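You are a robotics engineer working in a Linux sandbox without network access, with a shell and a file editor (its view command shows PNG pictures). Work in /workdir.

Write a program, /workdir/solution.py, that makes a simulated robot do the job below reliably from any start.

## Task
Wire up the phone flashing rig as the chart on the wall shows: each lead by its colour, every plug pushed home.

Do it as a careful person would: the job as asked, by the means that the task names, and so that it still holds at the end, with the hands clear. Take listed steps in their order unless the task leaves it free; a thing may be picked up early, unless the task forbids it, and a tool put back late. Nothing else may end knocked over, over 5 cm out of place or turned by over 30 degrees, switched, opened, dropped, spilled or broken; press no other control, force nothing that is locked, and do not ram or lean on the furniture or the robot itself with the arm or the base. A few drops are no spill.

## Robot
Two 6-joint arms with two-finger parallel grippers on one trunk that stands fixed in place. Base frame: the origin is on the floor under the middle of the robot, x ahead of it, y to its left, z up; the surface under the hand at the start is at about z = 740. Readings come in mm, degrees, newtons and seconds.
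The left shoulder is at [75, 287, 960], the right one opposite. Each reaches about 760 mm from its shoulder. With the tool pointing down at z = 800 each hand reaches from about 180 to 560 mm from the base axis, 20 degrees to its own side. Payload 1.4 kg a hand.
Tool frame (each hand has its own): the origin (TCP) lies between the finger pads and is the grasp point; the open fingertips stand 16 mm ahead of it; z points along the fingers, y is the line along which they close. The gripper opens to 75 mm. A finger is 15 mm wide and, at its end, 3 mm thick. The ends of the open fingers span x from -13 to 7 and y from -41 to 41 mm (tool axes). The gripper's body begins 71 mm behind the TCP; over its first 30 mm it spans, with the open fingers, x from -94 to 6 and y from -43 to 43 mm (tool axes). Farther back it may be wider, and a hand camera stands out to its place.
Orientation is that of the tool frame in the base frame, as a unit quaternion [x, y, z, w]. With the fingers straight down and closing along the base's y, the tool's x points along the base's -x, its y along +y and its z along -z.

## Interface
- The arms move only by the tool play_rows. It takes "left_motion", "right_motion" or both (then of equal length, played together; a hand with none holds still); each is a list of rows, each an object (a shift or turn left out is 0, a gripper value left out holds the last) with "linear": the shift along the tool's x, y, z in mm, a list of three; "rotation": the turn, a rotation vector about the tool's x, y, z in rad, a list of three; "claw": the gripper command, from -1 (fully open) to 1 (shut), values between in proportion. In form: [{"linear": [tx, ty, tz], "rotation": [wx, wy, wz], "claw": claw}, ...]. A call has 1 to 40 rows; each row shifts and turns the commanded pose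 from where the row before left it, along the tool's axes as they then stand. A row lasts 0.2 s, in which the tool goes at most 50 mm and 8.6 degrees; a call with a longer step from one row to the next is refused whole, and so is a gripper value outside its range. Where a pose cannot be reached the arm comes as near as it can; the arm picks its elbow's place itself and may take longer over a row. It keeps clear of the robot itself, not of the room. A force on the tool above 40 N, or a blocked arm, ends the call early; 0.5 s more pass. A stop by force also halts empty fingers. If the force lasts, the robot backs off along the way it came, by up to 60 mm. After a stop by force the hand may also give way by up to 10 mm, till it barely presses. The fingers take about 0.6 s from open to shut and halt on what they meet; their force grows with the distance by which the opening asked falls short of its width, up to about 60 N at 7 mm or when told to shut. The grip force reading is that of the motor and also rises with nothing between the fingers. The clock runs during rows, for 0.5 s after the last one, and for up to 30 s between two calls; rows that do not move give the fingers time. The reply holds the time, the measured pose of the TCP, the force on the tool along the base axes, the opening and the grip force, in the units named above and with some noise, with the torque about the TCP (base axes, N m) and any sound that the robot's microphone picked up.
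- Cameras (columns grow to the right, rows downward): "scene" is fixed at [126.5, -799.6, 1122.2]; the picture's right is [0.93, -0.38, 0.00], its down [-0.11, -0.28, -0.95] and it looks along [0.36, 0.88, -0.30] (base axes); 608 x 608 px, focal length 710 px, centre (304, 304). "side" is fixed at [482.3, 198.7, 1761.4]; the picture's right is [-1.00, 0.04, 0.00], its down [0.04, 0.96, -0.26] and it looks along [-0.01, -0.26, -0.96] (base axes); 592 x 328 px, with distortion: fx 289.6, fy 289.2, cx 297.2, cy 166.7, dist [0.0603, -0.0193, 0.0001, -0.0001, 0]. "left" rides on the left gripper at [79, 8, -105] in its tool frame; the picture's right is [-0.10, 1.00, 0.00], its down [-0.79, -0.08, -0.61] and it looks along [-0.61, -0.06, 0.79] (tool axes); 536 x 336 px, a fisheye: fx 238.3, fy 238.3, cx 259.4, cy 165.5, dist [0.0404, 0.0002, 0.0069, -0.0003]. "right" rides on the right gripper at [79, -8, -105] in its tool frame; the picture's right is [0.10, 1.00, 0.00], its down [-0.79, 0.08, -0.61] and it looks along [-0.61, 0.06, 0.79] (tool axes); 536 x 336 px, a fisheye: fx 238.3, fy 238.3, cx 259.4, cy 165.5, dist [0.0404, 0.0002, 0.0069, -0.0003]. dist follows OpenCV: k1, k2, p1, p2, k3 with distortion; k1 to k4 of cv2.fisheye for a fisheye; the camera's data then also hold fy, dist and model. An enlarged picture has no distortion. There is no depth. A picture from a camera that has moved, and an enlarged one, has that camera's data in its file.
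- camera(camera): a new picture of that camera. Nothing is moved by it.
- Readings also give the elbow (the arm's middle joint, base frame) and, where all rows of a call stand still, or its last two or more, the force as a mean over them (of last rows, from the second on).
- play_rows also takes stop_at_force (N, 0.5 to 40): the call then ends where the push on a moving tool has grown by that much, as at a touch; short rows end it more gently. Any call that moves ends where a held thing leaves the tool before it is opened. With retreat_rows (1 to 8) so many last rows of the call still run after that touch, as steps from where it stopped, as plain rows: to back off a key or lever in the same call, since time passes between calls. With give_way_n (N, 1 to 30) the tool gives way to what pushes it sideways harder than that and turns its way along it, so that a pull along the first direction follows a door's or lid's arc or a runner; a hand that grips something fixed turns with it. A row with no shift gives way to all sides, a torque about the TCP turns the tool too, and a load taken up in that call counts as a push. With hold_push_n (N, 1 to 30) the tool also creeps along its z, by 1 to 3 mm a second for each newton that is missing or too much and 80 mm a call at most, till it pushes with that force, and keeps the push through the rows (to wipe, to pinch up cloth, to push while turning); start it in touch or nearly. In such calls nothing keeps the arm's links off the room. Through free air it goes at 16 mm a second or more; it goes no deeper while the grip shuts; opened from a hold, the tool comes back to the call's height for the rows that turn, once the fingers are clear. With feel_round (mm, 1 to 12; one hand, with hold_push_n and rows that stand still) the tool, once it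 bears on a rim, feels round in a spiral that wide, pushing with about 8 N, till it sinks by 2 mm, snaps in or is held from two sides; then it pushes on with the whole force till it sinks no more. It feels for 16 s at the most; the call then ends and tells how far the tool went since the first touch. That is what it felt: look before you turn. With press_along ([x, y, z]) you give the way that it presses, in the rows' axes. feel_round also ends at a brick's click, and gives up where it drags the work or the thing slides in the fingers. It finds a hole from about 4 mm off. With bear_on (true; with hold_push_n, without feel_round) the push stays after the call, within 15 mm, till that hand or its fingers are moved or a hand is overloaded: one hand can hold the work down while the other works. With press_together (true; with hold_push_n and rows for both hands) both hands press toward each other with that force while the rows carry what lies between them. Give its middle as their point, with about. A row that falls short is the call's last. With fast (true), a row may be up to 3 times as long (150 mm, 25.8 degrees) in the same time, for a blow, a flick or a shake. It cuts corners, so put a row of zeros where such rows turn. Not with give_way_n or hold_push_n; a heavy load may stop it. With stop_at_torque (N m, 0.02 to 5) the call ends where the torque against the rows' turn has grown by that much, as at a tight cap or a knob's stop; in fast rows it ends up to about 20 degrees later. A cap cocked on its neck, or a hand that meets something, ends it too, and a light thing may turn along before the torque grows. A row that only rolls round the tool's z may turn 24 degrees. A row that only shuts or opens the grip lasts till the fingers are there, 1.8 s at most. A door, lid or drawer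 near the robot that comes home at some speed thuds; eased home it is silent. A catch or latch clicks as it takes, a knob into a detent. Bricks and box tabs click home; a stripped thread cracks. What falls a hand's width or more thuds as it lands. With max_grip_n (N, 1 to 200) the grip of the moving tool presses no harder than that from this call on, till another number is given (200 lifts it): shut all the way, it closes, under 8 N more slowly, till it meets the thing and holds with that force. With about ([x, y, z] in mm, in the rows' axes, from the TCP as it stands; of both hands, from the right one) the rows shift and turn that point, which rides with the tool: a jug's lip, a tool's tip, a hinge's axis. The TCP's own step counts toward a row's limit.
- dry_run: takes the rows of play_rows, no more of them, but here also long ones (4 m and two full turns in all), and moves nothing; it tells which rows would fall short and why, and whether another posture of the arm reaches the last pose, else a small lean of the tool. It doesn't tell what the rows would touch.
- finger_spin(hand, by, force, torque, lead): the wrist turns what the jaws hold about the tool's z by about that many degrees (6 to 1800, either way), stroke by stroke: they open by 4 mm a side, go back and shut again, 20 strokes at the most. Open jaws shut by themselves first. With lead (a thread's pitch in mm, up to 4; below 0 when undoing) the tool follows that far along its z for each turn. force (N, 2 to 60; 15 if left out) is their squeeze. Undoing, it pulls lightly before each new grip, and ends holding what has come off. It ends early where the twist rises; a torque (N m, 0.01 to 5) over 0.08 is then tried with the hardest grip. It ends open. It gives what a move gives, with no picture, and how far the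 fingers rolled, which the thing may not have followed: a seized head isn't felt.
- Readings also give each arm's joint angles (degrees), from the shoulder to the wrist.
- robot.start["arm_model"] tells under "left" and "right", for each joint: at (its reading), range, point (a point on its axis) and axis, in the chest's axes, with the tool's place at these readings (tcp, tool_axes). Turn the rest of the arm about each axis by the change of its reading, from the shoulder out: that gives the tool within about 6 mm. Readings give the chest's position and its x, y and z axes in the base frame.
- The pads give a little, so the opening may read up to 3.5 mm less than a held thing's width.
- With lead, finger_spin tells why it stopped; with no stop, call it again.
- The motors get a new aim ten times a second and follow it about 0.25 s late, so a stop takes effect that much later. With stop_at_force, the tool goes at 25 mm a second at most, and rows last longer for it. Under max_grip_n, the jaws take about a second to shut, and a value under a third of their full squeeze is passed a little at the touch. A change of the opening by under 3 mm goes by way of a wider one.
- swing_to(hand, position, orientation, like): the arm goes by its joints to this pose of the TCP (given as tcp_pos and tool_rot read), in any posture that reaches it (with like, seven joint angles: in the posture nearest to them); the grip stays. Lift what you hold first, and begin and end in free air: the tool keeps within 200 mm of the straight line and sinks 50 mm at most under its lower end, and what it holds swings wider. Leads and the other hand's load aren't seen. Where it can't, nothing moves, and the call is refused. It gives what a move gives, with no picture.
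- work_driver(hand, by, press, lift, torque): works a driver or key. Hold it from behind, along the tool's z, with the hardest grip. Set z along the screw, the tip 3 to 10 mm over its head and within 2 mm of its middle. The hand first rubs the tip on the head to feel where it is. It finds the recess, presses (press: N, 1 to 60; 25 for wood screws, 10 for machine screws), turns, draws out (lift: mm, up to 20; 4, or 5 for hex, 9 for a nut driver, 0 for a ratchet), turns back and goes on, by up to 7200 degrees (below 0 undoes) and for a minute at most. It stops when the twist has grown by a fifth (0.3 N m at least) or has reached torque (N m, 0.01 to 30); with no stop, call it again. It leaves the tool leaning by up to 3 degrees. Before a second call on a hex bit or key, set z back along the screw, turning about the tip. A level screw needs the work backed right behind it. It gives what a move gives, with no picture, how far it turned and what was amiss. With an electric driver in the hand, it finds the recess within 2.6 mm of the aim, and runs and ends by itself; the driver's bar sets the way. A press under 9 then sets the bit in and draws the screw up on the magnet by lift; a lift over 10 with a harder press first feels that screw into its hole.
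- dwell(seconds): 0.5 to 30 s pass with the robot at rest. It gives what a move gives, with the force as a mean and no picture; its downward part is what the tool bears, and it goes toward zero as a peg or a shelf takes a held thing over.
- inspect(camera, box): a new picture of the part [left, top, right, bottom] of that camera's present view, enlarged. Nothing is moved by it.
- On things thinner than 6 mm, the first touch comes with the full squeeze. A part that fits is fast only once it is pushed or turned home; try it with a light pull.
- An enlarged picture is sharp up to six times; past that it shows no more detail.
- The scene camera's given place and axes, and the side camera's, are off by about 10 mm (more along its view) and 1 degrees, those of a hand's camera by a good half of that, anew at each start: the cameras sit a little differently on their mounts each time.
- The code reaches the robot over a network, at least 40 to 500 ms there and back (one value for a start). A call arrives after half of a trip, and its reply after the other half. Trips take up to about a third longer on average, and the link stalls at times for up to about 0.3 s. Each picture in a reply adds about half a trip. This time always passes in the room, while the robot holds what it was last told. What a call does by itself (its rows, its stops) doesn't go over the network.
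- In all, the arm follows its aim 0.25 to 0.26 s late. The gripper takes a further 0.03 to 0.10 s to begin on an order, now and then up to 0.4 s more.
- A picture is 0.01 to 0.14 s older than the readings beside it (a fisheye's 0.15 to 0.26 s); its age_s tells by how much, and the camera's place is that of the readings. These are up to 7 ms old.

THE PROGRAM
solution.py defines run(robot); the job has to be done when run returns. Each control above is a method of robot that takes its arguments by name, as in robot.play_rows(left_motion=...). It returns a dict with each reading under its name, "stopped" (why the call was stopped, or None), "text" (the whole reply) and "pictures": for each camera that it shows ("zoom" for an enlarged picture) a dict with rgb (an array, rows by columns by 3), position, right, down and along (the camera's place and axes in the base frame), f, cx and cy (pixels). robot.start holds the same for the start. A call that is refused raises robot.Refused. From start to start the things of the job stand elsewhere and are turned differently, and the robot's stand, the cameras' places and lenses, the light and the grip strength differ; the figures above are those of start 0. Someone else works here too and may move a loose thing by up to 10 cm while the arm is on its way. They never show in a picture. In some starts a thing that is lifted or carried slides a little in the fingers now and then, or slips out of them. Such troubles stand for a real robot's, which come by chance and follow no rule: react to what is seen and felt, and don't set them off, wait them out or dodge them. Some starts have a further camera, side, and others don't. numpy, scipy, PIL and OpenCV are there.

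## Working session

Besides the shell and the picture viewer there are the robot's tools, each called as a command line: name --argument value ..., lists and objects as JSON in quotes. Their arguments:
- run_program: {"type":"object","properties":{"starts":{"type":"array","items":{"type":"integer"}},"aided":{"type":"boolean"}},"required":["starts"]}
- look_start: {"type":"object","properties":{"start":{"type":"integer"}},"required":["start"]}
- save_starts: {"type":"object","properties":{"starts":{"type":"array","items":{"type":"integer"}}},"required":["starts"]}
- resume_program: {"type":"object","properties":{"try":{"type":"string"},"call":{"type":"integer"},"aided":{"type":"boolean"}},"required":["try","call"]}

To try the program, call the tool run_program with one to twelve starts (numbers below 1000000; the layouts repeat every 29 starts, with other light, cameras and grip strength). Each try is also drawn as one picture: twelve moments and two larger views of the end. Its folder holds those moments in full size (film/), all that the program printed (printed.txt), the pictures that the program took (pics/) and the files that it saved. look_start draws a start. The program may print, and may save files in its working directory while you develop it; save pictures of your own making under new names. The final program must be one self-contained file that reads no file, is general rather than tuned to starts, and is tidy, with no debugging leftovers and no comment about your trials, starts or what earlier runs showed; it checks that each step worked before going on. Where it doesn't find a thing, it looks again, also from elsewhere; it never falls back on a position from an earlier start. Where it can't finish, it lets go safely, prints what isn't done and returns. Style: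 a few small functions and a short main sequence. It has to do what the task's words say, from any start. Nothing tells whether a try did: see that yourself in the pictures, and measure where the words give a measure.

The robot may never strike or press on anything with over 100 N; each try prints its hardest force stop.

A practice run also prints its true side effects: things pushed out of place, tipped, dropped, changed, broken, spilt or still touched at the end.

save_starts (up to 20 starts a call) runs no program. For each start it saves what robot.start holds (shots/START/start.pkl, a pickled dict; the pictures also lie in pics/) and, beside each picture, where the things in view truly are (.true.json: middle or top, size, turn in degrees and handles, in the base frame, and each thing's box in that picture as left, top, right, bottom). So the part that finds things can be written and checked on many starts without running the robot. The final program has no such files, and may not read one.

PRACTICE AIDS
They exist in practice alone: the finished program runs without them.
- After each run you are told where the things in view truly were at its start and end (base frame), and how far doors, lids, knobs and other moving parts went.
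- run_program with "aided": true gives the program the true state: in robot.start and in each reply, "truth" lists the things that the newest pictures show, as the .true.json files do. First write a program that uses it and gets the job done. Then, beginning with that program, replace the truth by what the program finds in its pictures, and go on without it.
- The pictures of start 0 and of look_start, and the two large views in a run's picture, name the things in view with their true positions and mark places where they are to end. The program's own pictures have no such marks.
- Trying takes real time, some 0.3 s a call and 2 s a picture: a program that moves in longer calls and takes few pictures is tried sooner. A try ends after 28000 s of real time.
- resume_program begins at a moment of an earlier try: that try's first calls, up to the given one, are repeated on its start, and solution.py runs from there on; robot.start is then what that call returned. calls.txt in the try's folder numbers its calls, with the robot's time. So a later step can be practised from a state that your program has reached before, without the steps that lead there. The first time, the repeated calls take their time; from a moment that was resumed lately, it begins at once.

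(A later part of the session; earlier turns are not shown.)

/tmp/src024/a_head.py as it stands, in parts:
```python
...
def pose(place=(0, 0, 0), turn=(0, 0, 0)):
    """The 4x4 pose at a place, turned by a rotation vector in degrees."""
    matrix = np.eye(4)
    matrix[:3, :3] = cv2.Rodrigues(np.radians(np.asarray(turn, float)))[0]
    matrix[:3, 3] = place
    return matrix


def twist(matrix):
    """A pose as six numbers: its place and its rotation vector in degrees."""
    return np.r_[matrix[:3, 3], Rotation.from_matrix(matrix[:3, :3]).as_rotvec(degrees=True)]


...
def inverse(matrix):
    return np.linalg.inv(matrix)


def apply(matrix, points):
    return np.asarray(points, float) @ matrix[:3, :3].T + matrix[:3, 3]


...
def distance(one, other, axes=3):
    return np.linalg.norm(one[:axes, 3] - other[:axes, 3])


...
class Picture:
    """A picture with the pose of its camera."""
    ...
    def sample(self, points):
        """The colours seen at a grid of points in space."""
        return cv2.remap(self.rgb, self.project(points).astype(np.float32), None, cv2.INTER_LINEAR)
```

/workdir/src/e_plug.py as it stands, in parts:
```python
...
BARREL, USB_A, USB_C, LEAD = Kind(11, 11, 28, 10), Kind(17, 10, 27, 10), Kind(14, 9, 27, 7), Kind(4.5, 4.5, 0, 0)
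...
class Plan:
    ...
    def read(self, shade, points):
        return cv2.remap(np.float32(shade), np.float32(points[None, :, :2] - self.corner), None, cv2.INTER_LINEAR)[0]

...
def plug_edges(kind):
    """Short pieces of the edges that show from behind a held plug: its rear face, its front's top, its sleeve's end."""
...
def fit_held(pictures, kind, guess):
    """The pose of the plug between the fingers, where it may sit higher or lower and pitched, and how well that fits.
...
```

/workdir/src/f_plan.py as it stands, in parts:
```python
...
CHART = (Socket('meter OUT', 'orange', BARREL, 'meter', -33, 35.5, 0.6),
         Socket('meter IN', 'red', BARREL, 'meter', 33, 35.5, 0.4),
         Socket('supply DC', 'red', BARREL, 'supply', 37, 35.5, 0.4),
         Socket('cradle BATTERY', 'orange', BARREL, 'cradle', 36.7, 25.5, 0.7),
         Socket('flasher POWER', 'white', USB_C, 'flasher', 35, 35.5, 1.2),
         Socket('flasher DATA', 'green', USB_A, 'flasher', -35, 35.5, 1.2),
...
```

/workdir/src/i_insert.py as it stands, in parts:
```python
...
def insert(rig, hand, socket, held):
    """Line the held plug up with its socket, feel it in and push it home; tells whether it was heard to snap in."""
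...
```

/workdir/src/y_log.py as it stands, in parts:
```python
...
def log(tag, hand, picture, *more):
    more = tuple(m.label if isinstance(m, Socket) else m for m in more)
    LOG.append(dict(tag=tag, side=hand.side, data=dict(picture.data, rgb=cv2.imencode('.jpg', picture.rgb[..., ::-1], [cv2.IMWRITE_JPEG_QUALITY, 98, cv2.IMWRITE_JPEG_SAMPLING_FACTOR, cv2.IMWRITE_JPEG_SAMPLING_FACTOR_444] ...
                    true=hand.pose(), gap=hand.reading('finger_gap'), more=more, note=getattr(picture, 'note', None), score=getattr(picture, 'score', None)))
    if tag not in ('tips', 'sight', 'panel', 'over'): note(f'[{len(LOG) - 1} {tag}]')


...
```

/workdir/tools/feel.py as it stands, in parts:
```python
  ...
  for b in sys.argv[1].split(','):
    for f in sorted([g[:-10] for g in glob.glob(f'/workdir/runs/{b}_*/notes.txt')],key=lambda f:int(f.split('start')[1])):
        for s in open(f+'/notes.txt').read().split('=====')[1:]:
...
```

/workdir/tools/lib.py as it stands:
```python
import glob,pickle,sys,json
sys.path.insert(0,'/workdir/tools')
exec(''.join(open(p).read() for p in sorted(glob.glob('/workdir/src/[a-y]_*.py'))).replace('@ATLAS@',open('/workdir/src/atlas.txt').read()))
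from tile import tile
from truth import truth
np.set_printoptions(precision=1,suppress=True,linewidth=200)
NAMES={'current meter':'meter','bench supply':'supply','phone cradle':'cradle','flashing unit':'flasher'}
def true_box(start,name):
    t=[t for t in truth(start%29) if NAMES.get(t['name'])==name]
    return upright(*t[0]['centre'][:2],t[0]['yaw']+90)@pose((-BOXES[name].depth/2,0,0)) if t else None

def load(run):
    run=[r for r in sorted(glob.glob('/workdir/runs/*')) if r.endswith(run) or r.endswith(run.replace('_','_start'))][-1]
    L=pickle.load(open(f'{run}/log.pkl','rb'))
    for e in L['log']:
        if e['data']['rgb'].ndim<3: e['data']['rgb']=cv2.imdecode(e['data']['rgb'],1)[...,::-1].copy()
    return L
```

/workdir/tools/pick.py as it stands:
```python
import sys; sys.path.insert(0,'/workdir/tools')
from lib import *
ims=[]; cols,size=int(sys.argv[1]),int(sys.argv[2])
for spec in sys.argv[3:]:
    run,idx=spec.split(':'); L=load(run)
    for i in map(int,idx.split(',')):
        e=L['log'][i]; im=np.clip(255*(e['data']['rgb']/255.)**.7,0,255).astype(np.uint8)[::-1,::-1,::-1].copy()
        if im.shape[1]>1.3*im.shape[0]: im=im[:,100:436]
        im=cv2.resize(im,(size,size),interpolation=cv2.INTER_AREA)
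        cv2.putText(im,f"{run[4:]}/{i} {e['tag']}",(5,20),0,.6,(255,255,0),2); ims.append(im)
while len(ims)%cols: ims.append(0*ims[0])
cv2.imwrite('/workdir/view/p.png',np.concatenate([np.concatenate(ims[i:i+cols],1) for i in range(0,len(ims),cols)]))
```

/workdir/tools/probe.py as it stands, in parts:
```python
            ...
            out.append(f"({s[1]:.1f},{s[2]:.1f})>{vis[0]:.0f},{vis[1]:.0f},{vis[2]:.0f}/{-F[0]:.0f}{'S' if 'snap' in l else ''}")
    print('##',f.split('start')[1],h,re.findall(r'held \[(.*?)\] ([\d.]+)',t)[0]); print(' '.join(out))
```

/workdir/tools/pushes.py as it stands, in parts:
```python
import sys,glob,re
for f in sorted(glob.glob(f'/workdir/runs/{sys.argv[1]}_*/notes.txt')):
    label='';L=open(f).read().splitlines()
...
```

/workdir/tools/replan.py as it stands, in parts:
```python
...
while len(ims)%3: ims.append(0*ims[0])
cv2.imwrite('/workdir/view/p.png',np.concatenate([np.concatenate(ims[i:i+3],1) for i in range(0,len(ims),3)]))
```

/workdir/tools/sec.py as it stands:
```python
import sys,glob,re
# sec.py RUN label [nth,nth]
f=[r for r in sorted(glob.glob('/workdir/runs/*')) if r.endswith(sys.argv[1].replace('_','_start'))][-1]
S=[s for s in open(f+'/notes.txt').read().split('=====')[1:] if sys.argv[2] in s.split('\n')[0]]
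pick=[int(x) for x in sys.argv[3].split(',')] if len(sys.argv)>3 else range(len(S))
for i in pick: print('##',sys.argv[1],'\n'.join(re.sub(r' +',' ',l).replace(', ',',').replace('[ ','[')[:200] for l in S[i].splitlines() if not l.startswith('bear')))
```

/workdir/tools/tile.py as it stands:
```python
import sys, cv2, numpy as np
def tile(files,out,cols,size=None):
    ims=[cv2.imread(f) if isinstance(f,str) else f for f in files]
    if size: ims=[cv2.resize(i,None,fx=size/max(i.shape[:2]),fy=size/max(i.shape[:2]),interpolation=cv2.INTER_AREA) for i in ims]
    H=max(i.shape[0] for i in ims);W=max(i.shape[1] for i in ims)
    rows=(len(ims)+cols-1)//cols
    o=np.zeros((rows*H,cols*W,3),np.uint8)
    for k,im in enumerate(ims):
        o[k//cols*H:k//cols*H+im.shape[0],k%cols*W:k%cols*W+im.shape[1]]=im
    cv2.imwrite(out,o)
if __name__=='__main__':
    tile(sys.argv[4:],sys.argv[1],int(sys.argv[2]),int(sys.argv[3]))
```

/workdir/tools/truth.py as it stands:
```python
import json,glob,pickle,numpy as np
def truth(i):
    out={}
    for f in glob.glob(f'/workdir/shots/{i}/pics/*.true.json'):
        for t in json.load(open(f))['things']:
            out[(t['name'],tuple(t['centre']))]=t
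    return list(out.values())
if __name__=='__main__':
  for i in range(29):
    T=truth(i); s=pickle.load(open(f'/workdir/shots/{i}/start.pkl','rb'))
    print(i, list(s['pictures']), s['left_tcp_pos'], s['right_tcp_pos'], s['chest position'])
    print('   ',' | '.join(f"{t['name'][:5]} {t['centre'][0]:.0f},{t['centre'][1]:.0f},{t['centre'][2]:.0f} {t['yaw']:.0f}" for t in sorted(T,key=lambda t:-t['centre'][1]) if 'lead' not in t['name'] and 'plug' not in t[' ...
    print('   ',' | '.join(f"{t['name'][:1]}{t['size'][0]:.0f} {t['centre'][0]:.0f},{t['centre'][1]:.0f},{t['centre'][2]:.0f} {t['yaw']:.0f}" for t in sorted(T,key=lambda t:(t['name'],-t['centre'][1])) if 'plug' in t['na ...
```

```bash
cd /workdir && cat > /tmp/ph2.py <<'EOF'
import sys; sys.path.insert(0,'tools')
from lib import *
ims=[]
for spec in sys.argv[1:]:
    run,idx=spec.split(':'); L=load(run)['log']
    for i in map(int,idx.split(',')):
        e=L[i]; j=max(k for k in range(i) if L[k]['tag']=='held' and L[k-1]['tag']=='held')
        kind={11:BARREL,17:USB_A,14:USB_C}[L[j]['more'][0][0]]
        P=[Picture(g['data'],inverse(g['true'])@g['pose']) for g in (L[j-1],L[j])]
        seen,score=fit_held(P,kind,L[j]['more'][1])
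        place=e['more'][1]; p=Picture(e['data'],e['pose'])
        plug=e['true']@seen
        sock=min((s for s in CHART if s.box==e['more'][0]),key=lambda s:distance(place@pose((0,s.y,s.z)),plug))
        S=place@pose((0,sock.y,sock.z))
        print(run,i,twist(inverse(S)@plug),'eye',apply(inverse(S),e['pose'][:3,3]))
        k=14
        y,z=np.meshgrid(14-np.arange(28*k)/k,12-np.arange(28*k)/k)
        im=np.clip(255*(p.sample(apply(S,np.dstack([0*y,y,z])))/255.)**.7,0,255).astype(np.uint8)[...,::-1].copy()
        eye=apply(inverse(S),e['pose'][:3,3])
        for q in apply(inverse(S)@plug,plug_edges(kind)).reshape(-1,3):
            r=eye+(q-eye)*(-eye[0]/(q-eye)[0]); cv2.circle(im,(int((14-r[1])*k),int((12-r[2])*k)),1,(255,0,255),-1)
        cv2.drawMarker(im,(14*k,12*k),(0,0,255),0,20)
        cv2.putText(im,f'{run[4:]}/{i}',(2,16),0,.6,(255,255,0),2); ims.append(im)
while len(ims)%4: ims.append(0*ims[0])
cv2.imwrite('view/p.png',np.vstack([np.hstack(ims[i:i+4]) for i in range(0,len(ims),4)]))
EOF
python3 /tmp/ph2.py 026_42:119,126,133,140 026_46:126 026_31:125 026_43:123 026_34:150
```

```text
026_42 119 [-9.8  1.7  3.4  0.4 -3.3 -0.1] eye [-183.5   -7.1   24.3]
026_42 126 [-11.6  -0.6   1.6   0.1  -2.8  -0.1] eye [-183.8   -9.1   24.1]
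026_42 133 [-11.8   1.9   2.1   0.1  -3.1   0.1] eye [-183.6   -7.    23.6]
026_42 140 [-11.7  -1.5   2.4  -0.4  -2.9   0.1] eye [-183.5  -10.5   24.3]
026_46 126 [-11.1  -0.2   3.1  -0.1  -3.    0.1] eye [-176.6  -10.8   26.2]
026_31 125 [-11.4  -0.8   1.2  -0.1  -2.9   0. ] eye [-176.1   -3.7   24. ]
026_43 123 [-11.7   1.3   1.9   0.1  -0.9  -0.1] eye [-175.9   -8.6   31.4]
026_34 150 [-11.4   0.2   1.5   0.3  -6.3  -0.2] eye [-173.7  -10.8   25. ]
```

View /workdir/view/p.png

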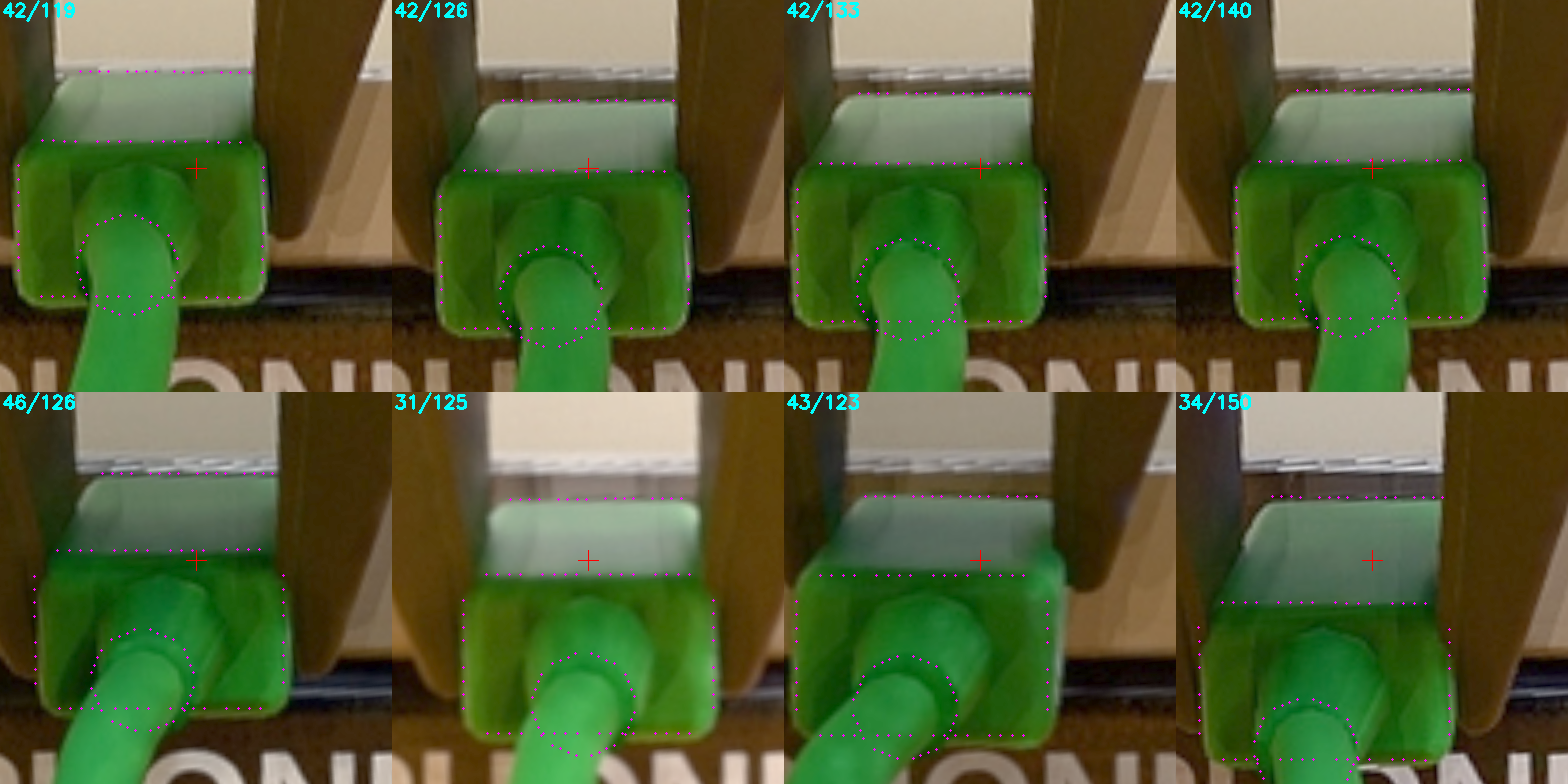

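```bash
cd /workdir && cat > tools/lastpic.py <<'EOF'
import sys,re,os; sys.path.insert(0,'/workdir/tools')
from lib import *
rows=[]
for d in sorted(glob.glob(f'/workdir/runs/{sys.argv[1]}_*/notes.txt')):
    run=d.split('/')[-2]; L=pickle.load(open(d.replace('notes.txt','log.pkl'),'rb'))['log']
    for s in open(d).read().split('=====')[1:]:
        lab=' '.join(s.split()[:2]); 
        if 'check' in lab: continue
        sock=[c for c in CHART if c.label==lab][0]
        for m in re.finditer(r'\[cp(\d+)\] near \[(.*?)\] \[(.*?)\].*\nfelt \[.*?\] (\S+) (.*)',s):
            call=int(m[1]); near=np.array(m[2].split(),float)
            P=[e for e in L if e['tag']=='panel' and e['call']<=call and e['more'][1] is not None][-3:]
            S=P[-1]['more'][1]@pose((0,sock.y,sock.z))
            # tool path in the socket frame: at each picture, as then seen
            ys=[apply(inverse(e['more'][1]@pose((0,sock.y,sock.z)))@e['true'],(0,0,16))[1] for e in P]
            hy=[float(x.split()[1]) for x in re.findall(r'held \[(.*?)\]',s[:m.start()])]
            r='s' if m[4]=='snap' else 'k' if 'sank' in m[5] else 'F'
            rows.append((sock.kind.width,r,run[9:],lab.split()[1],np.round(np.array(ys)+sum(hy)*1,1),near[1],near[2],m[3]))
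for r in sorted(rows,key=lambda r:(r[0],r[1],r[4][-1])): print(*r)
EOF
python3 tools/lastpic.py 026
```

```text
11 F 47 BATTERY [-1.2 -0.8 -1.1] 0.3 2.1 -0.9, 1.5, 0.1
11 F 43 BATTERY [ 0.3 -0.3 -0. ] 0.0 1.1 -0.4, 1.2, 0.3
11 F 34 OUT [1.3 1.  0.3] 0.6 2.9 -2.7, -3.3, -0.5
11 F 34 BATTERY [-0.7 -0.6  0.8] 0.4 0.6 -5.0, 7.9, 1.1
11 F 49 OUT [ 1.5 -0.9  0.8] 0.8 0.4 -2.3, -0.3, 1.7
11 F 31 BATTERY [-1.6 -1.8  1. ] -0.6 1.1 0.9, -0.9, -0.2
11 k 34 OUT [ 0.1  0.9 -1.3] 0.6 2.9 -3.5, -7.4, 0.4
11 k 37 OUT [-0.5 -0.6  0.5] -0.1 0.3 -1.9, 0.2, -0.1
11 k 49 DC [ 1.8 -2.5  1.6] -0.4 0.4 -1.3, 0.8, 0.9
11 s 51 DC [ 1.8 -0.1 -1.4] 0.1 0.8 -1.0, -0.2, 1.0
11 s 34 DC [ 0.2  0.2 -0.9] -0.0 1.7 -0.2, -1.2, 2.0
11 s 39 OUT [ 1.9 -0.2 -0.9] 0.4 0.8 -0.7, -0.4, 1.2
11 s 46 BATTERY [-0.1 -0.4 -0.7] -0.5 2.3 -1.2, 0.8, 1.1
11 s 31 OUT [ 1.5 -0.8 -0.6] 0.2 2.5 -1.2, 0.9, 0.1
11 s 32 DC [ 2.1  0.6 -0.6] -0.4 1.0 0.0, -0.1, 0.0
11 s 31 IN [ 2.8  0.1 -0.5] -0.0 1.0 -0.9, 0.2, 0.6
11 s 49 IN [ 1.6  0.9 -0.5] -0.4 2.4 -1.0, 0.0, -0.1
11 s 39 BATTERY [-1.2 -2.  -0.4] 0.5 0.5 -0.4, -0.5, 0.4
11 s 42 DC [ 1.4  0.1 -0.4] -0.6 1.5 -1.1, 0.3, 0.7
11 s 37 DC [ 0.4 -1.1 -0.3] 0.3 1.2 -1.0, 1.4, 0.3
11 s 46 DC [ 1.1 -1.1 -0.3] 0.4 2.0 -0.7, 0.2, -0.4
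11 s 47 DC [ 1.6 -2.4 -0.3] 0.4 1.5 -0.8, 0.2, 0.7
11 s 31 BATTERY [-0.2 -1.3 -0.2] 0.5 1.1 -1.0, 0.6, 0.1
11 s 32 IN [ 4.1  2.2 -0.2] 0.6 1.1 -2.6, -2.6, -0.9
11 s 31 DC [ 3.1 -1.  -0.1] -0.1 1.8 -1.3, 0.6, 0.8
11 s 43 BATTERY [ 0.3 -1.5 -0.1] -0.4 1.8 -1.0, 0.2, 0.0
11 s 32 OUT [ 3.  -0.7  0. ] 0.1 1.7 -0.8, -1.3, -0.1
11 s 34 IN [ 0.9 -0.6 -0. ] -0.4 2.4 -1.0, 0.6, 0.5
11 s 39 IN [2.2 0.3 0. ] -0.2 1.6 -1.3, 0.4, 0.2
11 s 39 DC [ 1.5  0.6 -0. ] -0.0 1.8 -0.3, 0.1, 0.2
11 s 43 IN [ 1.4 -0.2  0. ] -0.2 1.2 -0.7, 0.5, 2.3
11 s 47 OUT [ 1.9  0.3 -0. ] -0.3 1.2 -0.8, 0.4, 0.0
11 s 51 OUT [ 0.9 -1.1  0. ] -0.5 2.4 -0.9, 0.3, 0.7
11 s 46 OUT [ 0.1 -0.3  0.2] -0.4 1.6 -1.2, 0.5, 0.6
11 s 37 IN [ 1.  -0.5  0.3] -0.2 1.9 -1.6, -0.7, 0.3
11 s 42 IN [0.7 0.1 0.3] -0.6 0.5 -0.6, 0.1, 0.4
11 s 43 OUT [ 2.  -2.2  0.3] -0.2 1.8 -2.0, -0.8, 0.4
11 s 47 IN [ 1.  -0.2  0.3] -0.4 2.8 -1.2, 0.9, 0.3
11 s 51 BATTERY [-0.5 -2.6  0.3] -0.5 1.5 -1.3, 0.5, 0.7
11 s 49 BATTERY [-2.2 -1.5  0.4] 0.3 1.2 -1.3, 0.9, 0.4
11 s 51 IN [ 1.3 -0.4  0.4] 0.1 2.1 -2.0, -0.5, 0.4
11 s 43 DC [ 1.3 -0.1  0.5] -0.3 2.8 -0.7, -0.8, 1.0
11 s 46 IN [ 1.6 -1.2  0.5] 0.2 1.1 -0.6, -0.2, 1.3
11 s 34 BATTERY [ 6.1 -0.9  0.7] -0.3 1.6 -1.4, 2.8, 0.4
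11 s 32 BATTERY [0.2 1.2 0.8] -0.5 0.7 -1.5, -0.9, -0.2
11 s 37 BATTERY [-1.  -0.8  0.8] -0.1 1.1 -0.5, 1.0, 0.0
11 s 42 OUT [1.2 0.5 1. ] -0.5 1.6 -1.4, 0.2, 0.8
11 s 42 BATTERY [-3.4 -1.5  1.4] -0.0 1.5 -0.5, 0.5, 0.5
14 F 42 PHONE [-0.7 -0.3 -1.5] -1.1 0.7 -1.8, -2.0, 0.6
14 F 42 PHONE [-1.6  0.6 -0.6] 0.6 1.3 -1.6, -0.8, 0.1
14 F 42 PHONE [ 3.5 -0.1  1.7] 0.0 1.3 -0.2, -1.2, 0.0
14 F 42 PHONE [-1.8  2.8  1.9] 1.6 1.7 -1.3, -0.7, -0.6
14 k 43 POWER [1.7 1.  2.1] -0.5 1.3 -1.5, -0.8, 0.8
14 s 31 PHONE [ 2.5  0.5 -0.8] 0.3 1.1 -1.8, -0.9, 0.7
14 s 37 POWER [ 0.   0.2 -0.6] -0.3 0.6 -3.0, 0.2, 1.9
14 s 49 PHONE [ 1.8  1.  -0.5] 0.3 1.9 1.1, 0.3, 1.5
14 s 47 POWER [ 1.   1.4 -0.3] 0.2 1.4 -0.9, 0.2, 0.3
14 s 46 PHONE [ 1.   1.8 -0.2] -0.5 0.5 -0.2, -0.6, 0.2
14 s 49 POWER [ 0.2  1.  -0.2] 0.5 0.6 -0.7, 0.2, 0.0
14 s 39 PHONE [ 3.5 -0.3 -0.1] -1.7 0.0 0.7, 1.9, -0.3
14 s 42 POWER [ 0.   0.4 -0.1] -0.5 0.7 -2.0, 0.0, -0.2
14 s 37 PHONE [2.  2.  0.1] -0.5 1.2 -2.3, 0.0, 0.2
14 s 32 POWER [0.1 1.4 0.3] 0.1 1.3 -0.5, 0.5, 0.0
14 s 34 POWER [ 0.4 -1.   0.3] 0.2 1.6 -0.7, -0.2, -0.1
14 s 34 PHONE [ 2.4 -0.1  0.3] -0.1 1.5 -0.3, -0.1, -0.4
14 s 31 POWER [1.4 0.9 0.4] 0.1 2.0 -2.3, -0.1, 0.4
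14 s 51 POWER [1.7 0.3 0.5] -0.2 2.2 -1.3, 0.3, 0.7
14 s 32 PHONE [1.3 0.4 0.8] -0.3 2.4 -0.5, 0.2, -0.1
14 s 47 PHONE [2.9 1.7 1.1] 0.0 1.3 -0.8, -0.1, 0.3
14 s 51 PHONE [1.9 1.  1.2] -0.5 1.5 -0.8, -0.2, -0.9
14 s 43 PHONE [3.8 1.  1.3] -0.4 1.2 -1.7, -1.1, 0.2
14 s 39 POWER [-1.   2.   1.6] -1.1 0.7 -1.7, -0.1, 1.6
14 s 46 POWER [2.2 0.2 1.7] 0.1 2.3 -1.4, 0.1, 1.5
17 F 32 DATA [ 1.3  1.2 -2.2] -0.1 2.0 -0.9, 0.4, 1.4
17 F 47 USB [ 3.   2.2 -0.6] 0.2 1.1 -0.9, -1.1, -0.8
17 F 39 DATA [ 0.3  1.3 -0.2] -0.3 -0.1 -1.1, 0.1, 0.6
17 F 39 USB [ 1.2 -0.9 -0.1] -0.2 1.2 -0.8, 0.3, 1.5
17 k 39 USB [ 0.4 -2.1 -1.6] 0.4 0.9 -1.4, 0.1, -0.2
17 k 49 DATA [ 0.7  0.2 -0.5] 0.4 0.4 -0.2, -0.6, 0.4
17 k 46 USB [ 1.3 -0.3  0. ] 0.0 2.2 -1.8, 0.6, 0.1
17 k 51 USB [1.3 0.  0.1] -0.1 2.2 -1.8, 0.9, 0.2
17 k 43 USB [1.6 0.4 0.7] 0.2 2.4 -1.2, -3.4, -0.6
17 k 39 DATA [-1.6  1.3  0.8] -0.2 0.8 -1.9, -0.6, 2.2
17 s 32 DATA [ 1.  -1.2 -1.9] 0.5 2.0 -0.8, 0.2, 0.5
17 s 46 DATA [ 2.2 -0.6 -1.5] 0.4 2.1 -0.8, -0.8, 0.1
17 s 31 USB [ 1.4 -2.2 -1.2] -0.4 0.9 -1.5, 1.3, 0.2
17 s 31 DATA [ 2.4  0.4 -0.9] -0.1 0.8 -0.6, -0.3, -1.5
17 s 37 DATA [ 2.4 -0.4 -0.6] -0.6 2.3 -1.1, -0.1, 0.1
17 s 47 USB [ 1.4  3.5 -0.5] -0.3 2.3 -0.9, -1.6, -0.9
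17 s 32 USB [ 3.   0.6 -0.4] -0.3 1.1 -1.5, -1.0, 0.4
17 s 42 USB [ 0.1  3.3 -0.4] 0.3 2.3 -1.3, -1.8, 1.0
17 s 34 DATA [ 1.6 -3.  -0.3] -0.0 1.8 -0.2, -0.4, 0.1
17 s 43 DATA [ 1.3  2.4 -0.2] 0.4 1.9 -0.1, 0.2, -0.3
17 s 47 DATA [ 2.8 -1.  -0.2] -0.4 1.1 -1.1, 0.1, 0.1
17 s 51 DATA [ 2.4 -0.2 -0.1] -0.2 1.9 -0.3, -0.4, 0.7
17 s 34 USB [2.3 0.6 0. ] -0.2 0.4 1.3, 1.3, 0.2
17 s 42 DATA [1.9 0.4 0. ] -0.2 0.2 -2.5, -0.2, 0.5
17 s 49 DATA [ 1.  -1.4  0.1] 0.1 2.0 -0.4, -0.5, -0.7
17 s 37 USB [-1.6  1.4  0.6] -0.0 0.3 -1.6, -1.6, 0.5
17 s 49 USB [0.6 0.7 1.4] -0.5 0.5 -0.9, -1.6, 0.2
```

```bash
cd /workdir && python3 tools/sec.py 026_42 PHONE 1,2,4,5 | cut -c1-200; python3 tools/sec.py 026_32 PHONE 0,1,2,3,4,5 | cut -c1-200 | grep -v '^panel\|^way \[\|^lifted'
```

```text
## 026_42  cradle PHONE t=879.1 real=2672 cpu=130
[145 examine] examine left [(0.17,14)] [278.5 10.6 744.7 -0.2 -1.1 156.7]
[149 examine] examine left [(0.43,14)] [279.8 10.9 744.7 -0.2 -0.2 143.1]
way ('right',(45,-10,0,0)) clutter 12 over False
[150 high] [151 low] found [11.6 -3.8 -0.2] guess [277.1 16.8 747.9] fit [279. 15.9 748.7 1.1 0.1 141.9] 0.38
down [3.2 0.1 2.6 -0. 0.2 -0.2] [1.4,0.6,1.6]
[152 down] gap 8.0 [-0.9,-1.0,1.4]
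TROUBLE the fingers did not shut on the plug as they should
## 026_42  cradle PHONE t=937.6 real=2761 cpu=135
[154 examine] examine left [(0.27,14)] [282.2 15.4 744.5 -0.4 -0.9 151.1]
[158 examine] examine right [(0.22,14)] [279.8 17.7 744. -0.4 -0.5 149.5]
[161 examine] examine right [(0.46,14)] [283.6 21. 744.9 0.2 -0.1 137.5]
way ('right',(45,0,0,0)) clutter 0 over False
relay right 14 [-0. 0. 0. 0. 0. -0.] Grasp(tilt=25,skew=0,lean=0,flipped=0) to [283.6 -19. 744.9 0. 0. 137.5] 0
down [0.4 0.8 0.7 -0.5 -0. 0.3] [-0.4,-0.5,4.7]
[162 down] gap 9.9 [0.5,0.2,3.8]
[164 examine] examine left [(0.21,14)] [283.6 16.7 744.6 -0.4 -0.7 149.4]
[169 examine] examine right [(0.44,14)] [287.4 24.8 744.8 0.1 -0.1 135.9]
way ('right',(45,0,0,0)) clutter 0 over False
[170 high] [171 low] found [7.2 7. -0.3] guess [282.1 21. 748. ] fit [282.1 21.1 747.5 2.6 -2. 141.1] 0.23
down [0.5 0.5 0.7 0.2 -0.3 0.1] [-1.7,-1.9,3.2]
[172 down] gap 7.9 [-1.3,0.2,4.0]
TROUBLE the fingers did not shut on the plug as they should
## 026_42  cradle PHONE t=1383.4 real=3580 cpu=174
[247 examine] examine left [(0.3,14)] [298.7 50.9 744.5 -0.1 -0. 163.7]
[250 examine] examine left [(0.35,14)] [300.9 49.1 744.5 -0.1 0.3 152.5]
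[253 examine] examine right [(0.29,14)] [300. 58.3 744.7 0.5 -0.5 141.2]
TROUBLE its plug was not found
## 026_42  cradle PHONE t=1438.6 real=3633 cpu=178
[261 examine] examine left [(0.27,14)] [298.8 50.7 744.4 -0.1 -0.1 163.7]
[264 examine] examine left [(0.35,14)] [301. 49.5 744.7 -0.1 0.3 152.3]
[267 examine] examine right [(0.3,14)] [300. 57.8 744.7 0.5 -0.5 141.2]
TROUBLE its plug was not found
## 026_32  cradle PHONE t=657.0 real=1989 cpu=111
[116 examine] examine right [(0.43,14)] [293.9 -168.8 744.8 -0.1 0.1 91.4]
way ('right',(45,0,0,0)) clutter 28 over True
[117 high] [118 low] found [4.6 3.9 -0.3] guess [290.3 -168.9 747.6] fit [287.8 -168.2 748.2 -3.4 0.1 100.4] 0.22
part [-9.8 -0.2 -7.8 0.1 -0.5 0.3] [-2.2,-2.6,6.8]
[119 part] down [-0.7 -0.3 1. 0.1 -0.6 0.2] [-1.6,-2.2,8.1]
[120 down] gap 7.9 [-2.6,-0.7,7.8]
TROUBLE the fingers did not shut on the plug as they should
## 026_32  cradle PHONE t=736.1 real=2178 cpu=115
[122 examine] examine right [(0.44,14)] [299. -163. 744.7 -0.1 0. 84.7]
way ('right',(45,0,0,0)) clutter 25 over True
relay right 14 [0. 0. 0. 0. 0. -0.] Grasp(tilt=25,skew=0,lean=0,flipped=0) to [279. -123. 744.7 0. 0. 84.7] 0
part [-6.1 -0.7 -11.1 0.1 -0.2 0.2] [-0.6,-1.7,6.7]
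[123 part] down [-1.7 -0.5 -2. 0.1 -0.1 0.3] [-2.8,-1.0,7.8]
[124 down] gap 10.2 [-0.7,-1.0,5.6]
[126 examine] examine right [(0.47,14)] [302.7 -163.1 744.9 0.2 -0.3 75.4]
way ('right',(45,0,0,0)) clutter 50 over True
[127 high] [128 low] found [6.2 4.9 -0.4] guess [298.5 -161.9 748.4] fit [298.8 -163. 749.6 2. -3.4 81.3] 0.27
part [-6.9 -0.1 -6.6 -0.2 -0.1 -0.2] [0.2,-0.8,1.6]
[129 part] down [0.3 1. 1.1 -0.2 -0.5 0.3] [-4.0,-2.6,7.3]
[130 down] gap 1.8 [-2.1,-2.3,4.2]
TROUBLE the fingers did not shut on the plug as they should
## 026_32  cradle PHONE t=829.6 real=2426 cpu=120
[132 examine] examine right [(0.38,14)] [282.5 -150.4 744.7 -0.1 0. 78.5]
[135 examine] examine left [(0.38,14)] [281.5 -163.9 744.5 0.3 -0.4 77.7]
[138 examine] examine right [(0.25,14)] [281. -149.8 745.2 -0.5 0.6 78.4]
TROUBLE its plug was not found
## 026_32  cradle PHONE t=1083.3 real=3061 cpu=150
[204 examine] examine right [(0.45,14)] [282.9 -150.1 744.6 -0.1 0.2 73.3]
way ('right',(45,0,0,0)) clutter 98 over True
relay right 14 [0. 0. 0. 0. 0. 0.] Grasp(tilt=25,skew=0,lean=0,flipped=0) to [322.9 -150.1 744.6 0. 0. 73.3] 0
part [-5.1 0.3 -11.5 -0.2 0. 0.2] [-2.9,-2.8,11.8]
[205 part] down [0.6 0.8 0.2 -0. 0. 0.2] [-3.0,-3.3,13.5]
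[206 down] gap 11.3 [-2.6,-2.1,10.9]
[208 examine] examine right [(0.81,14)] [328.2 -152.6 744.5 -0.2 -0. 56.7]
way ('right',(45,0,0,0)) clutter 2 over False
[209 high] [210 low] found [6.3 -0.6 -0. ] guess [329.1 -152.8 748.5] fit [328.4 -152.5 747.9 -1.9 -0.9 56.5] 0.54
down [0.2 -0.8 3.5 0.3 -0.5 -0.4] [0.1,-0.9,0.6]
[211 down] gap 14.5 [-0.3,-0.7,0.2]
TROUBLE the fingers did not shut on the plug as they should
## 026_32  cradle PHONE t=1168.5 real=3232 cpu=154
[213 examine] examine right [(0.81,14)] [328.6 -153.1 744.5 -0.1 -0.1 56.4]
way ('right',(45,0,0,0)) clutter 35 over True
relay right 14 [-0. 0. 0. 0. 0. 0.] Grasp(tilt=25,skew=0,lean=0,flipped=0) to [348.6 -193.1 744.5 0. 0. 56.4] 0
part [-3.6 0.5 -10. -0. 0.3 -0.2] [-0.6,0.0,0.7]
[214 part] down [0.8 0.7 0. -0.2 0.3 0.3] [-2.2,-2.0,8.4]
[215 down] gap 14.6 [-3.1,-1.8,10.8]
[217 examine] examine right [(0.81,14)] [353. -194. 743.6 -1.2 -0.3 44.5]
way ('right',(45,0,0,0)) clutter 10 over True
[218 high] [219 low] found [0.1 -1.4 0.9] guess [354. -195. 744.5] fit [353.4 -194.7 744.3 -0.9 0.9 44.2] 0.87
part [-6.7 0.3 -8. -0.1 0.4 0. ] [0.6,-0.2,-0.3]
[220 part] down [1.2 0.6 -0.5 -0.2 0.1 0. ] [-2.9,-0.7,6.1]
[221 down] gap 12.2 [-0.9,-0.3,3.1]
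[222 lifted] way [-134.5 17.6 73.5 0.2 -0. 41.5] [0.1,0.6,-1.0] [-0.03,-0.01,-0.03] 12.3
[223 above] panel [2.4 2.8 -0.4 0.2 0.6 0.2] (52,55,74)
[225 held] [226 held] held [-0. 0.2 1.7 0. 1.5 0. ] 0.8
[cp845] near [-7.7 -0.3 2.4 0.1 -2.4 -0.2] [-0.5,0.2,-0.1] [-0.02,-0.04,0.0] 12.3
felt [0.0,0.7,-0.5] snap it sank and bears again,or is held fro ['uch: [5.6,0.6,2.0]']
after [-1.4 0.1 0.6 -0.9 3.3 0.6] [0.0,0.7,-0.5] [-0.07,-0.01,0.02] 12.3
## 026_32  check cradle PHONE t=1307.9 real=3556 cpu=165
[244 seat] panel [-0.2 -2. 0.1 -0.8 0.7 -0.6] (46,48,74)
[247 seat] seat cradle PHONE [-2.7 -0.1 0.8 -1.9 -1.6 0.8] 0.89 proud 0.77
```

```bash
cd /workdir && python3 tools/pick.py 5 320 026_42:143,145,149,150,151,152,162,171,172,250 026_32:116,117,118,119,120,124,128,130,132,210
```

```text
(no output)
```

View /workdir/view/p.png

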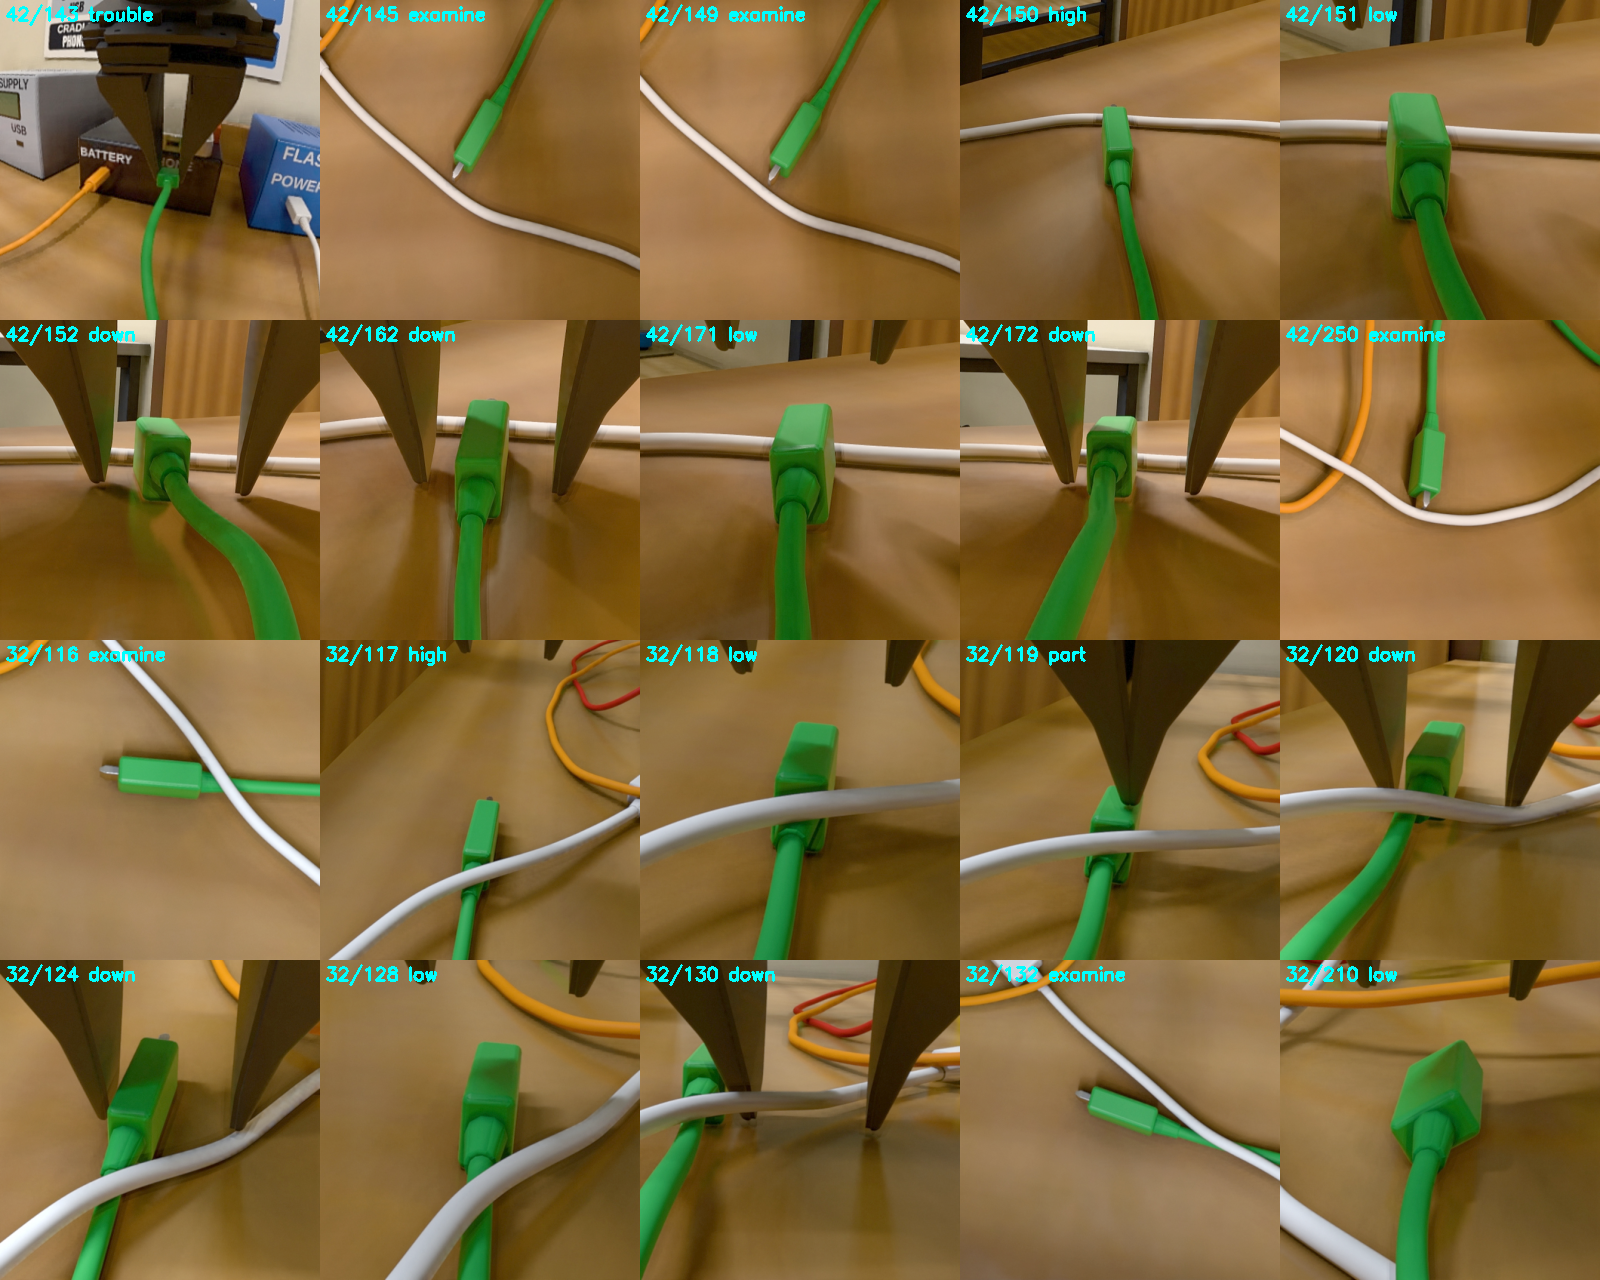

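```bash
cd /workdir && ls runs | sed 's/_start.*//' | uniq -c | tail -9; cat > /tmp/lows.py <<'EOF'
import sys; sys.path.insert(0,'tools')
from lib import *
ims=[]
for d in sorted(glob.glob('runs/02[0-46]_*/log.pkl')+glob.glob('runs/01[89]_*/log.pkl')):
    L=pickle.load(open(d,'rb'))['log']; notes=open(d.replace('log.pkl','notes.txt')).read() if glob.glob(d.replace('log.pkl','notes.txt')) else ''
    import re
    for m in re.finditer(r'\[(\d+) low\] .*?\] ([\d.]+)\n',notes):
        e=L[int(m[1])]
        if float(m[2])<0.7 and any(k in e['more'][0] for k in ('PHONE','USB','POWER','DATA')):
            im=np.clip(255*(cv2.imdecode(e['data']['rgb'],1)/255.)**.7,0,255).astype(np.uint8)[::-1,::-1]
            h=len(im); im=cv2.resize(im[h//6:-h//6,h//6:-h//6],(200,200),interpolation=cv2.INTER_AREA)
            cv2.putText(im,f"{d[5:-8].replace('start','')}/{m[1]} {e['more'][0].split()[1][:3]} {m[2]}",(2,14),0,.45,(255,255,0),1); ims.append(im)
print(len(ims))
while len(ims)%8: ims.append(0*ims[0])
cv2.imwrite('view/p.png',np.vstack([np.hstack(ims[i:i+8]) for i in range(0,len(ims),8)]))
EOF
python3 /tmp/lows.py
```

```text
     12 021
     12 022
      3 023
     12 024
      9 025
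     12 026
43
```

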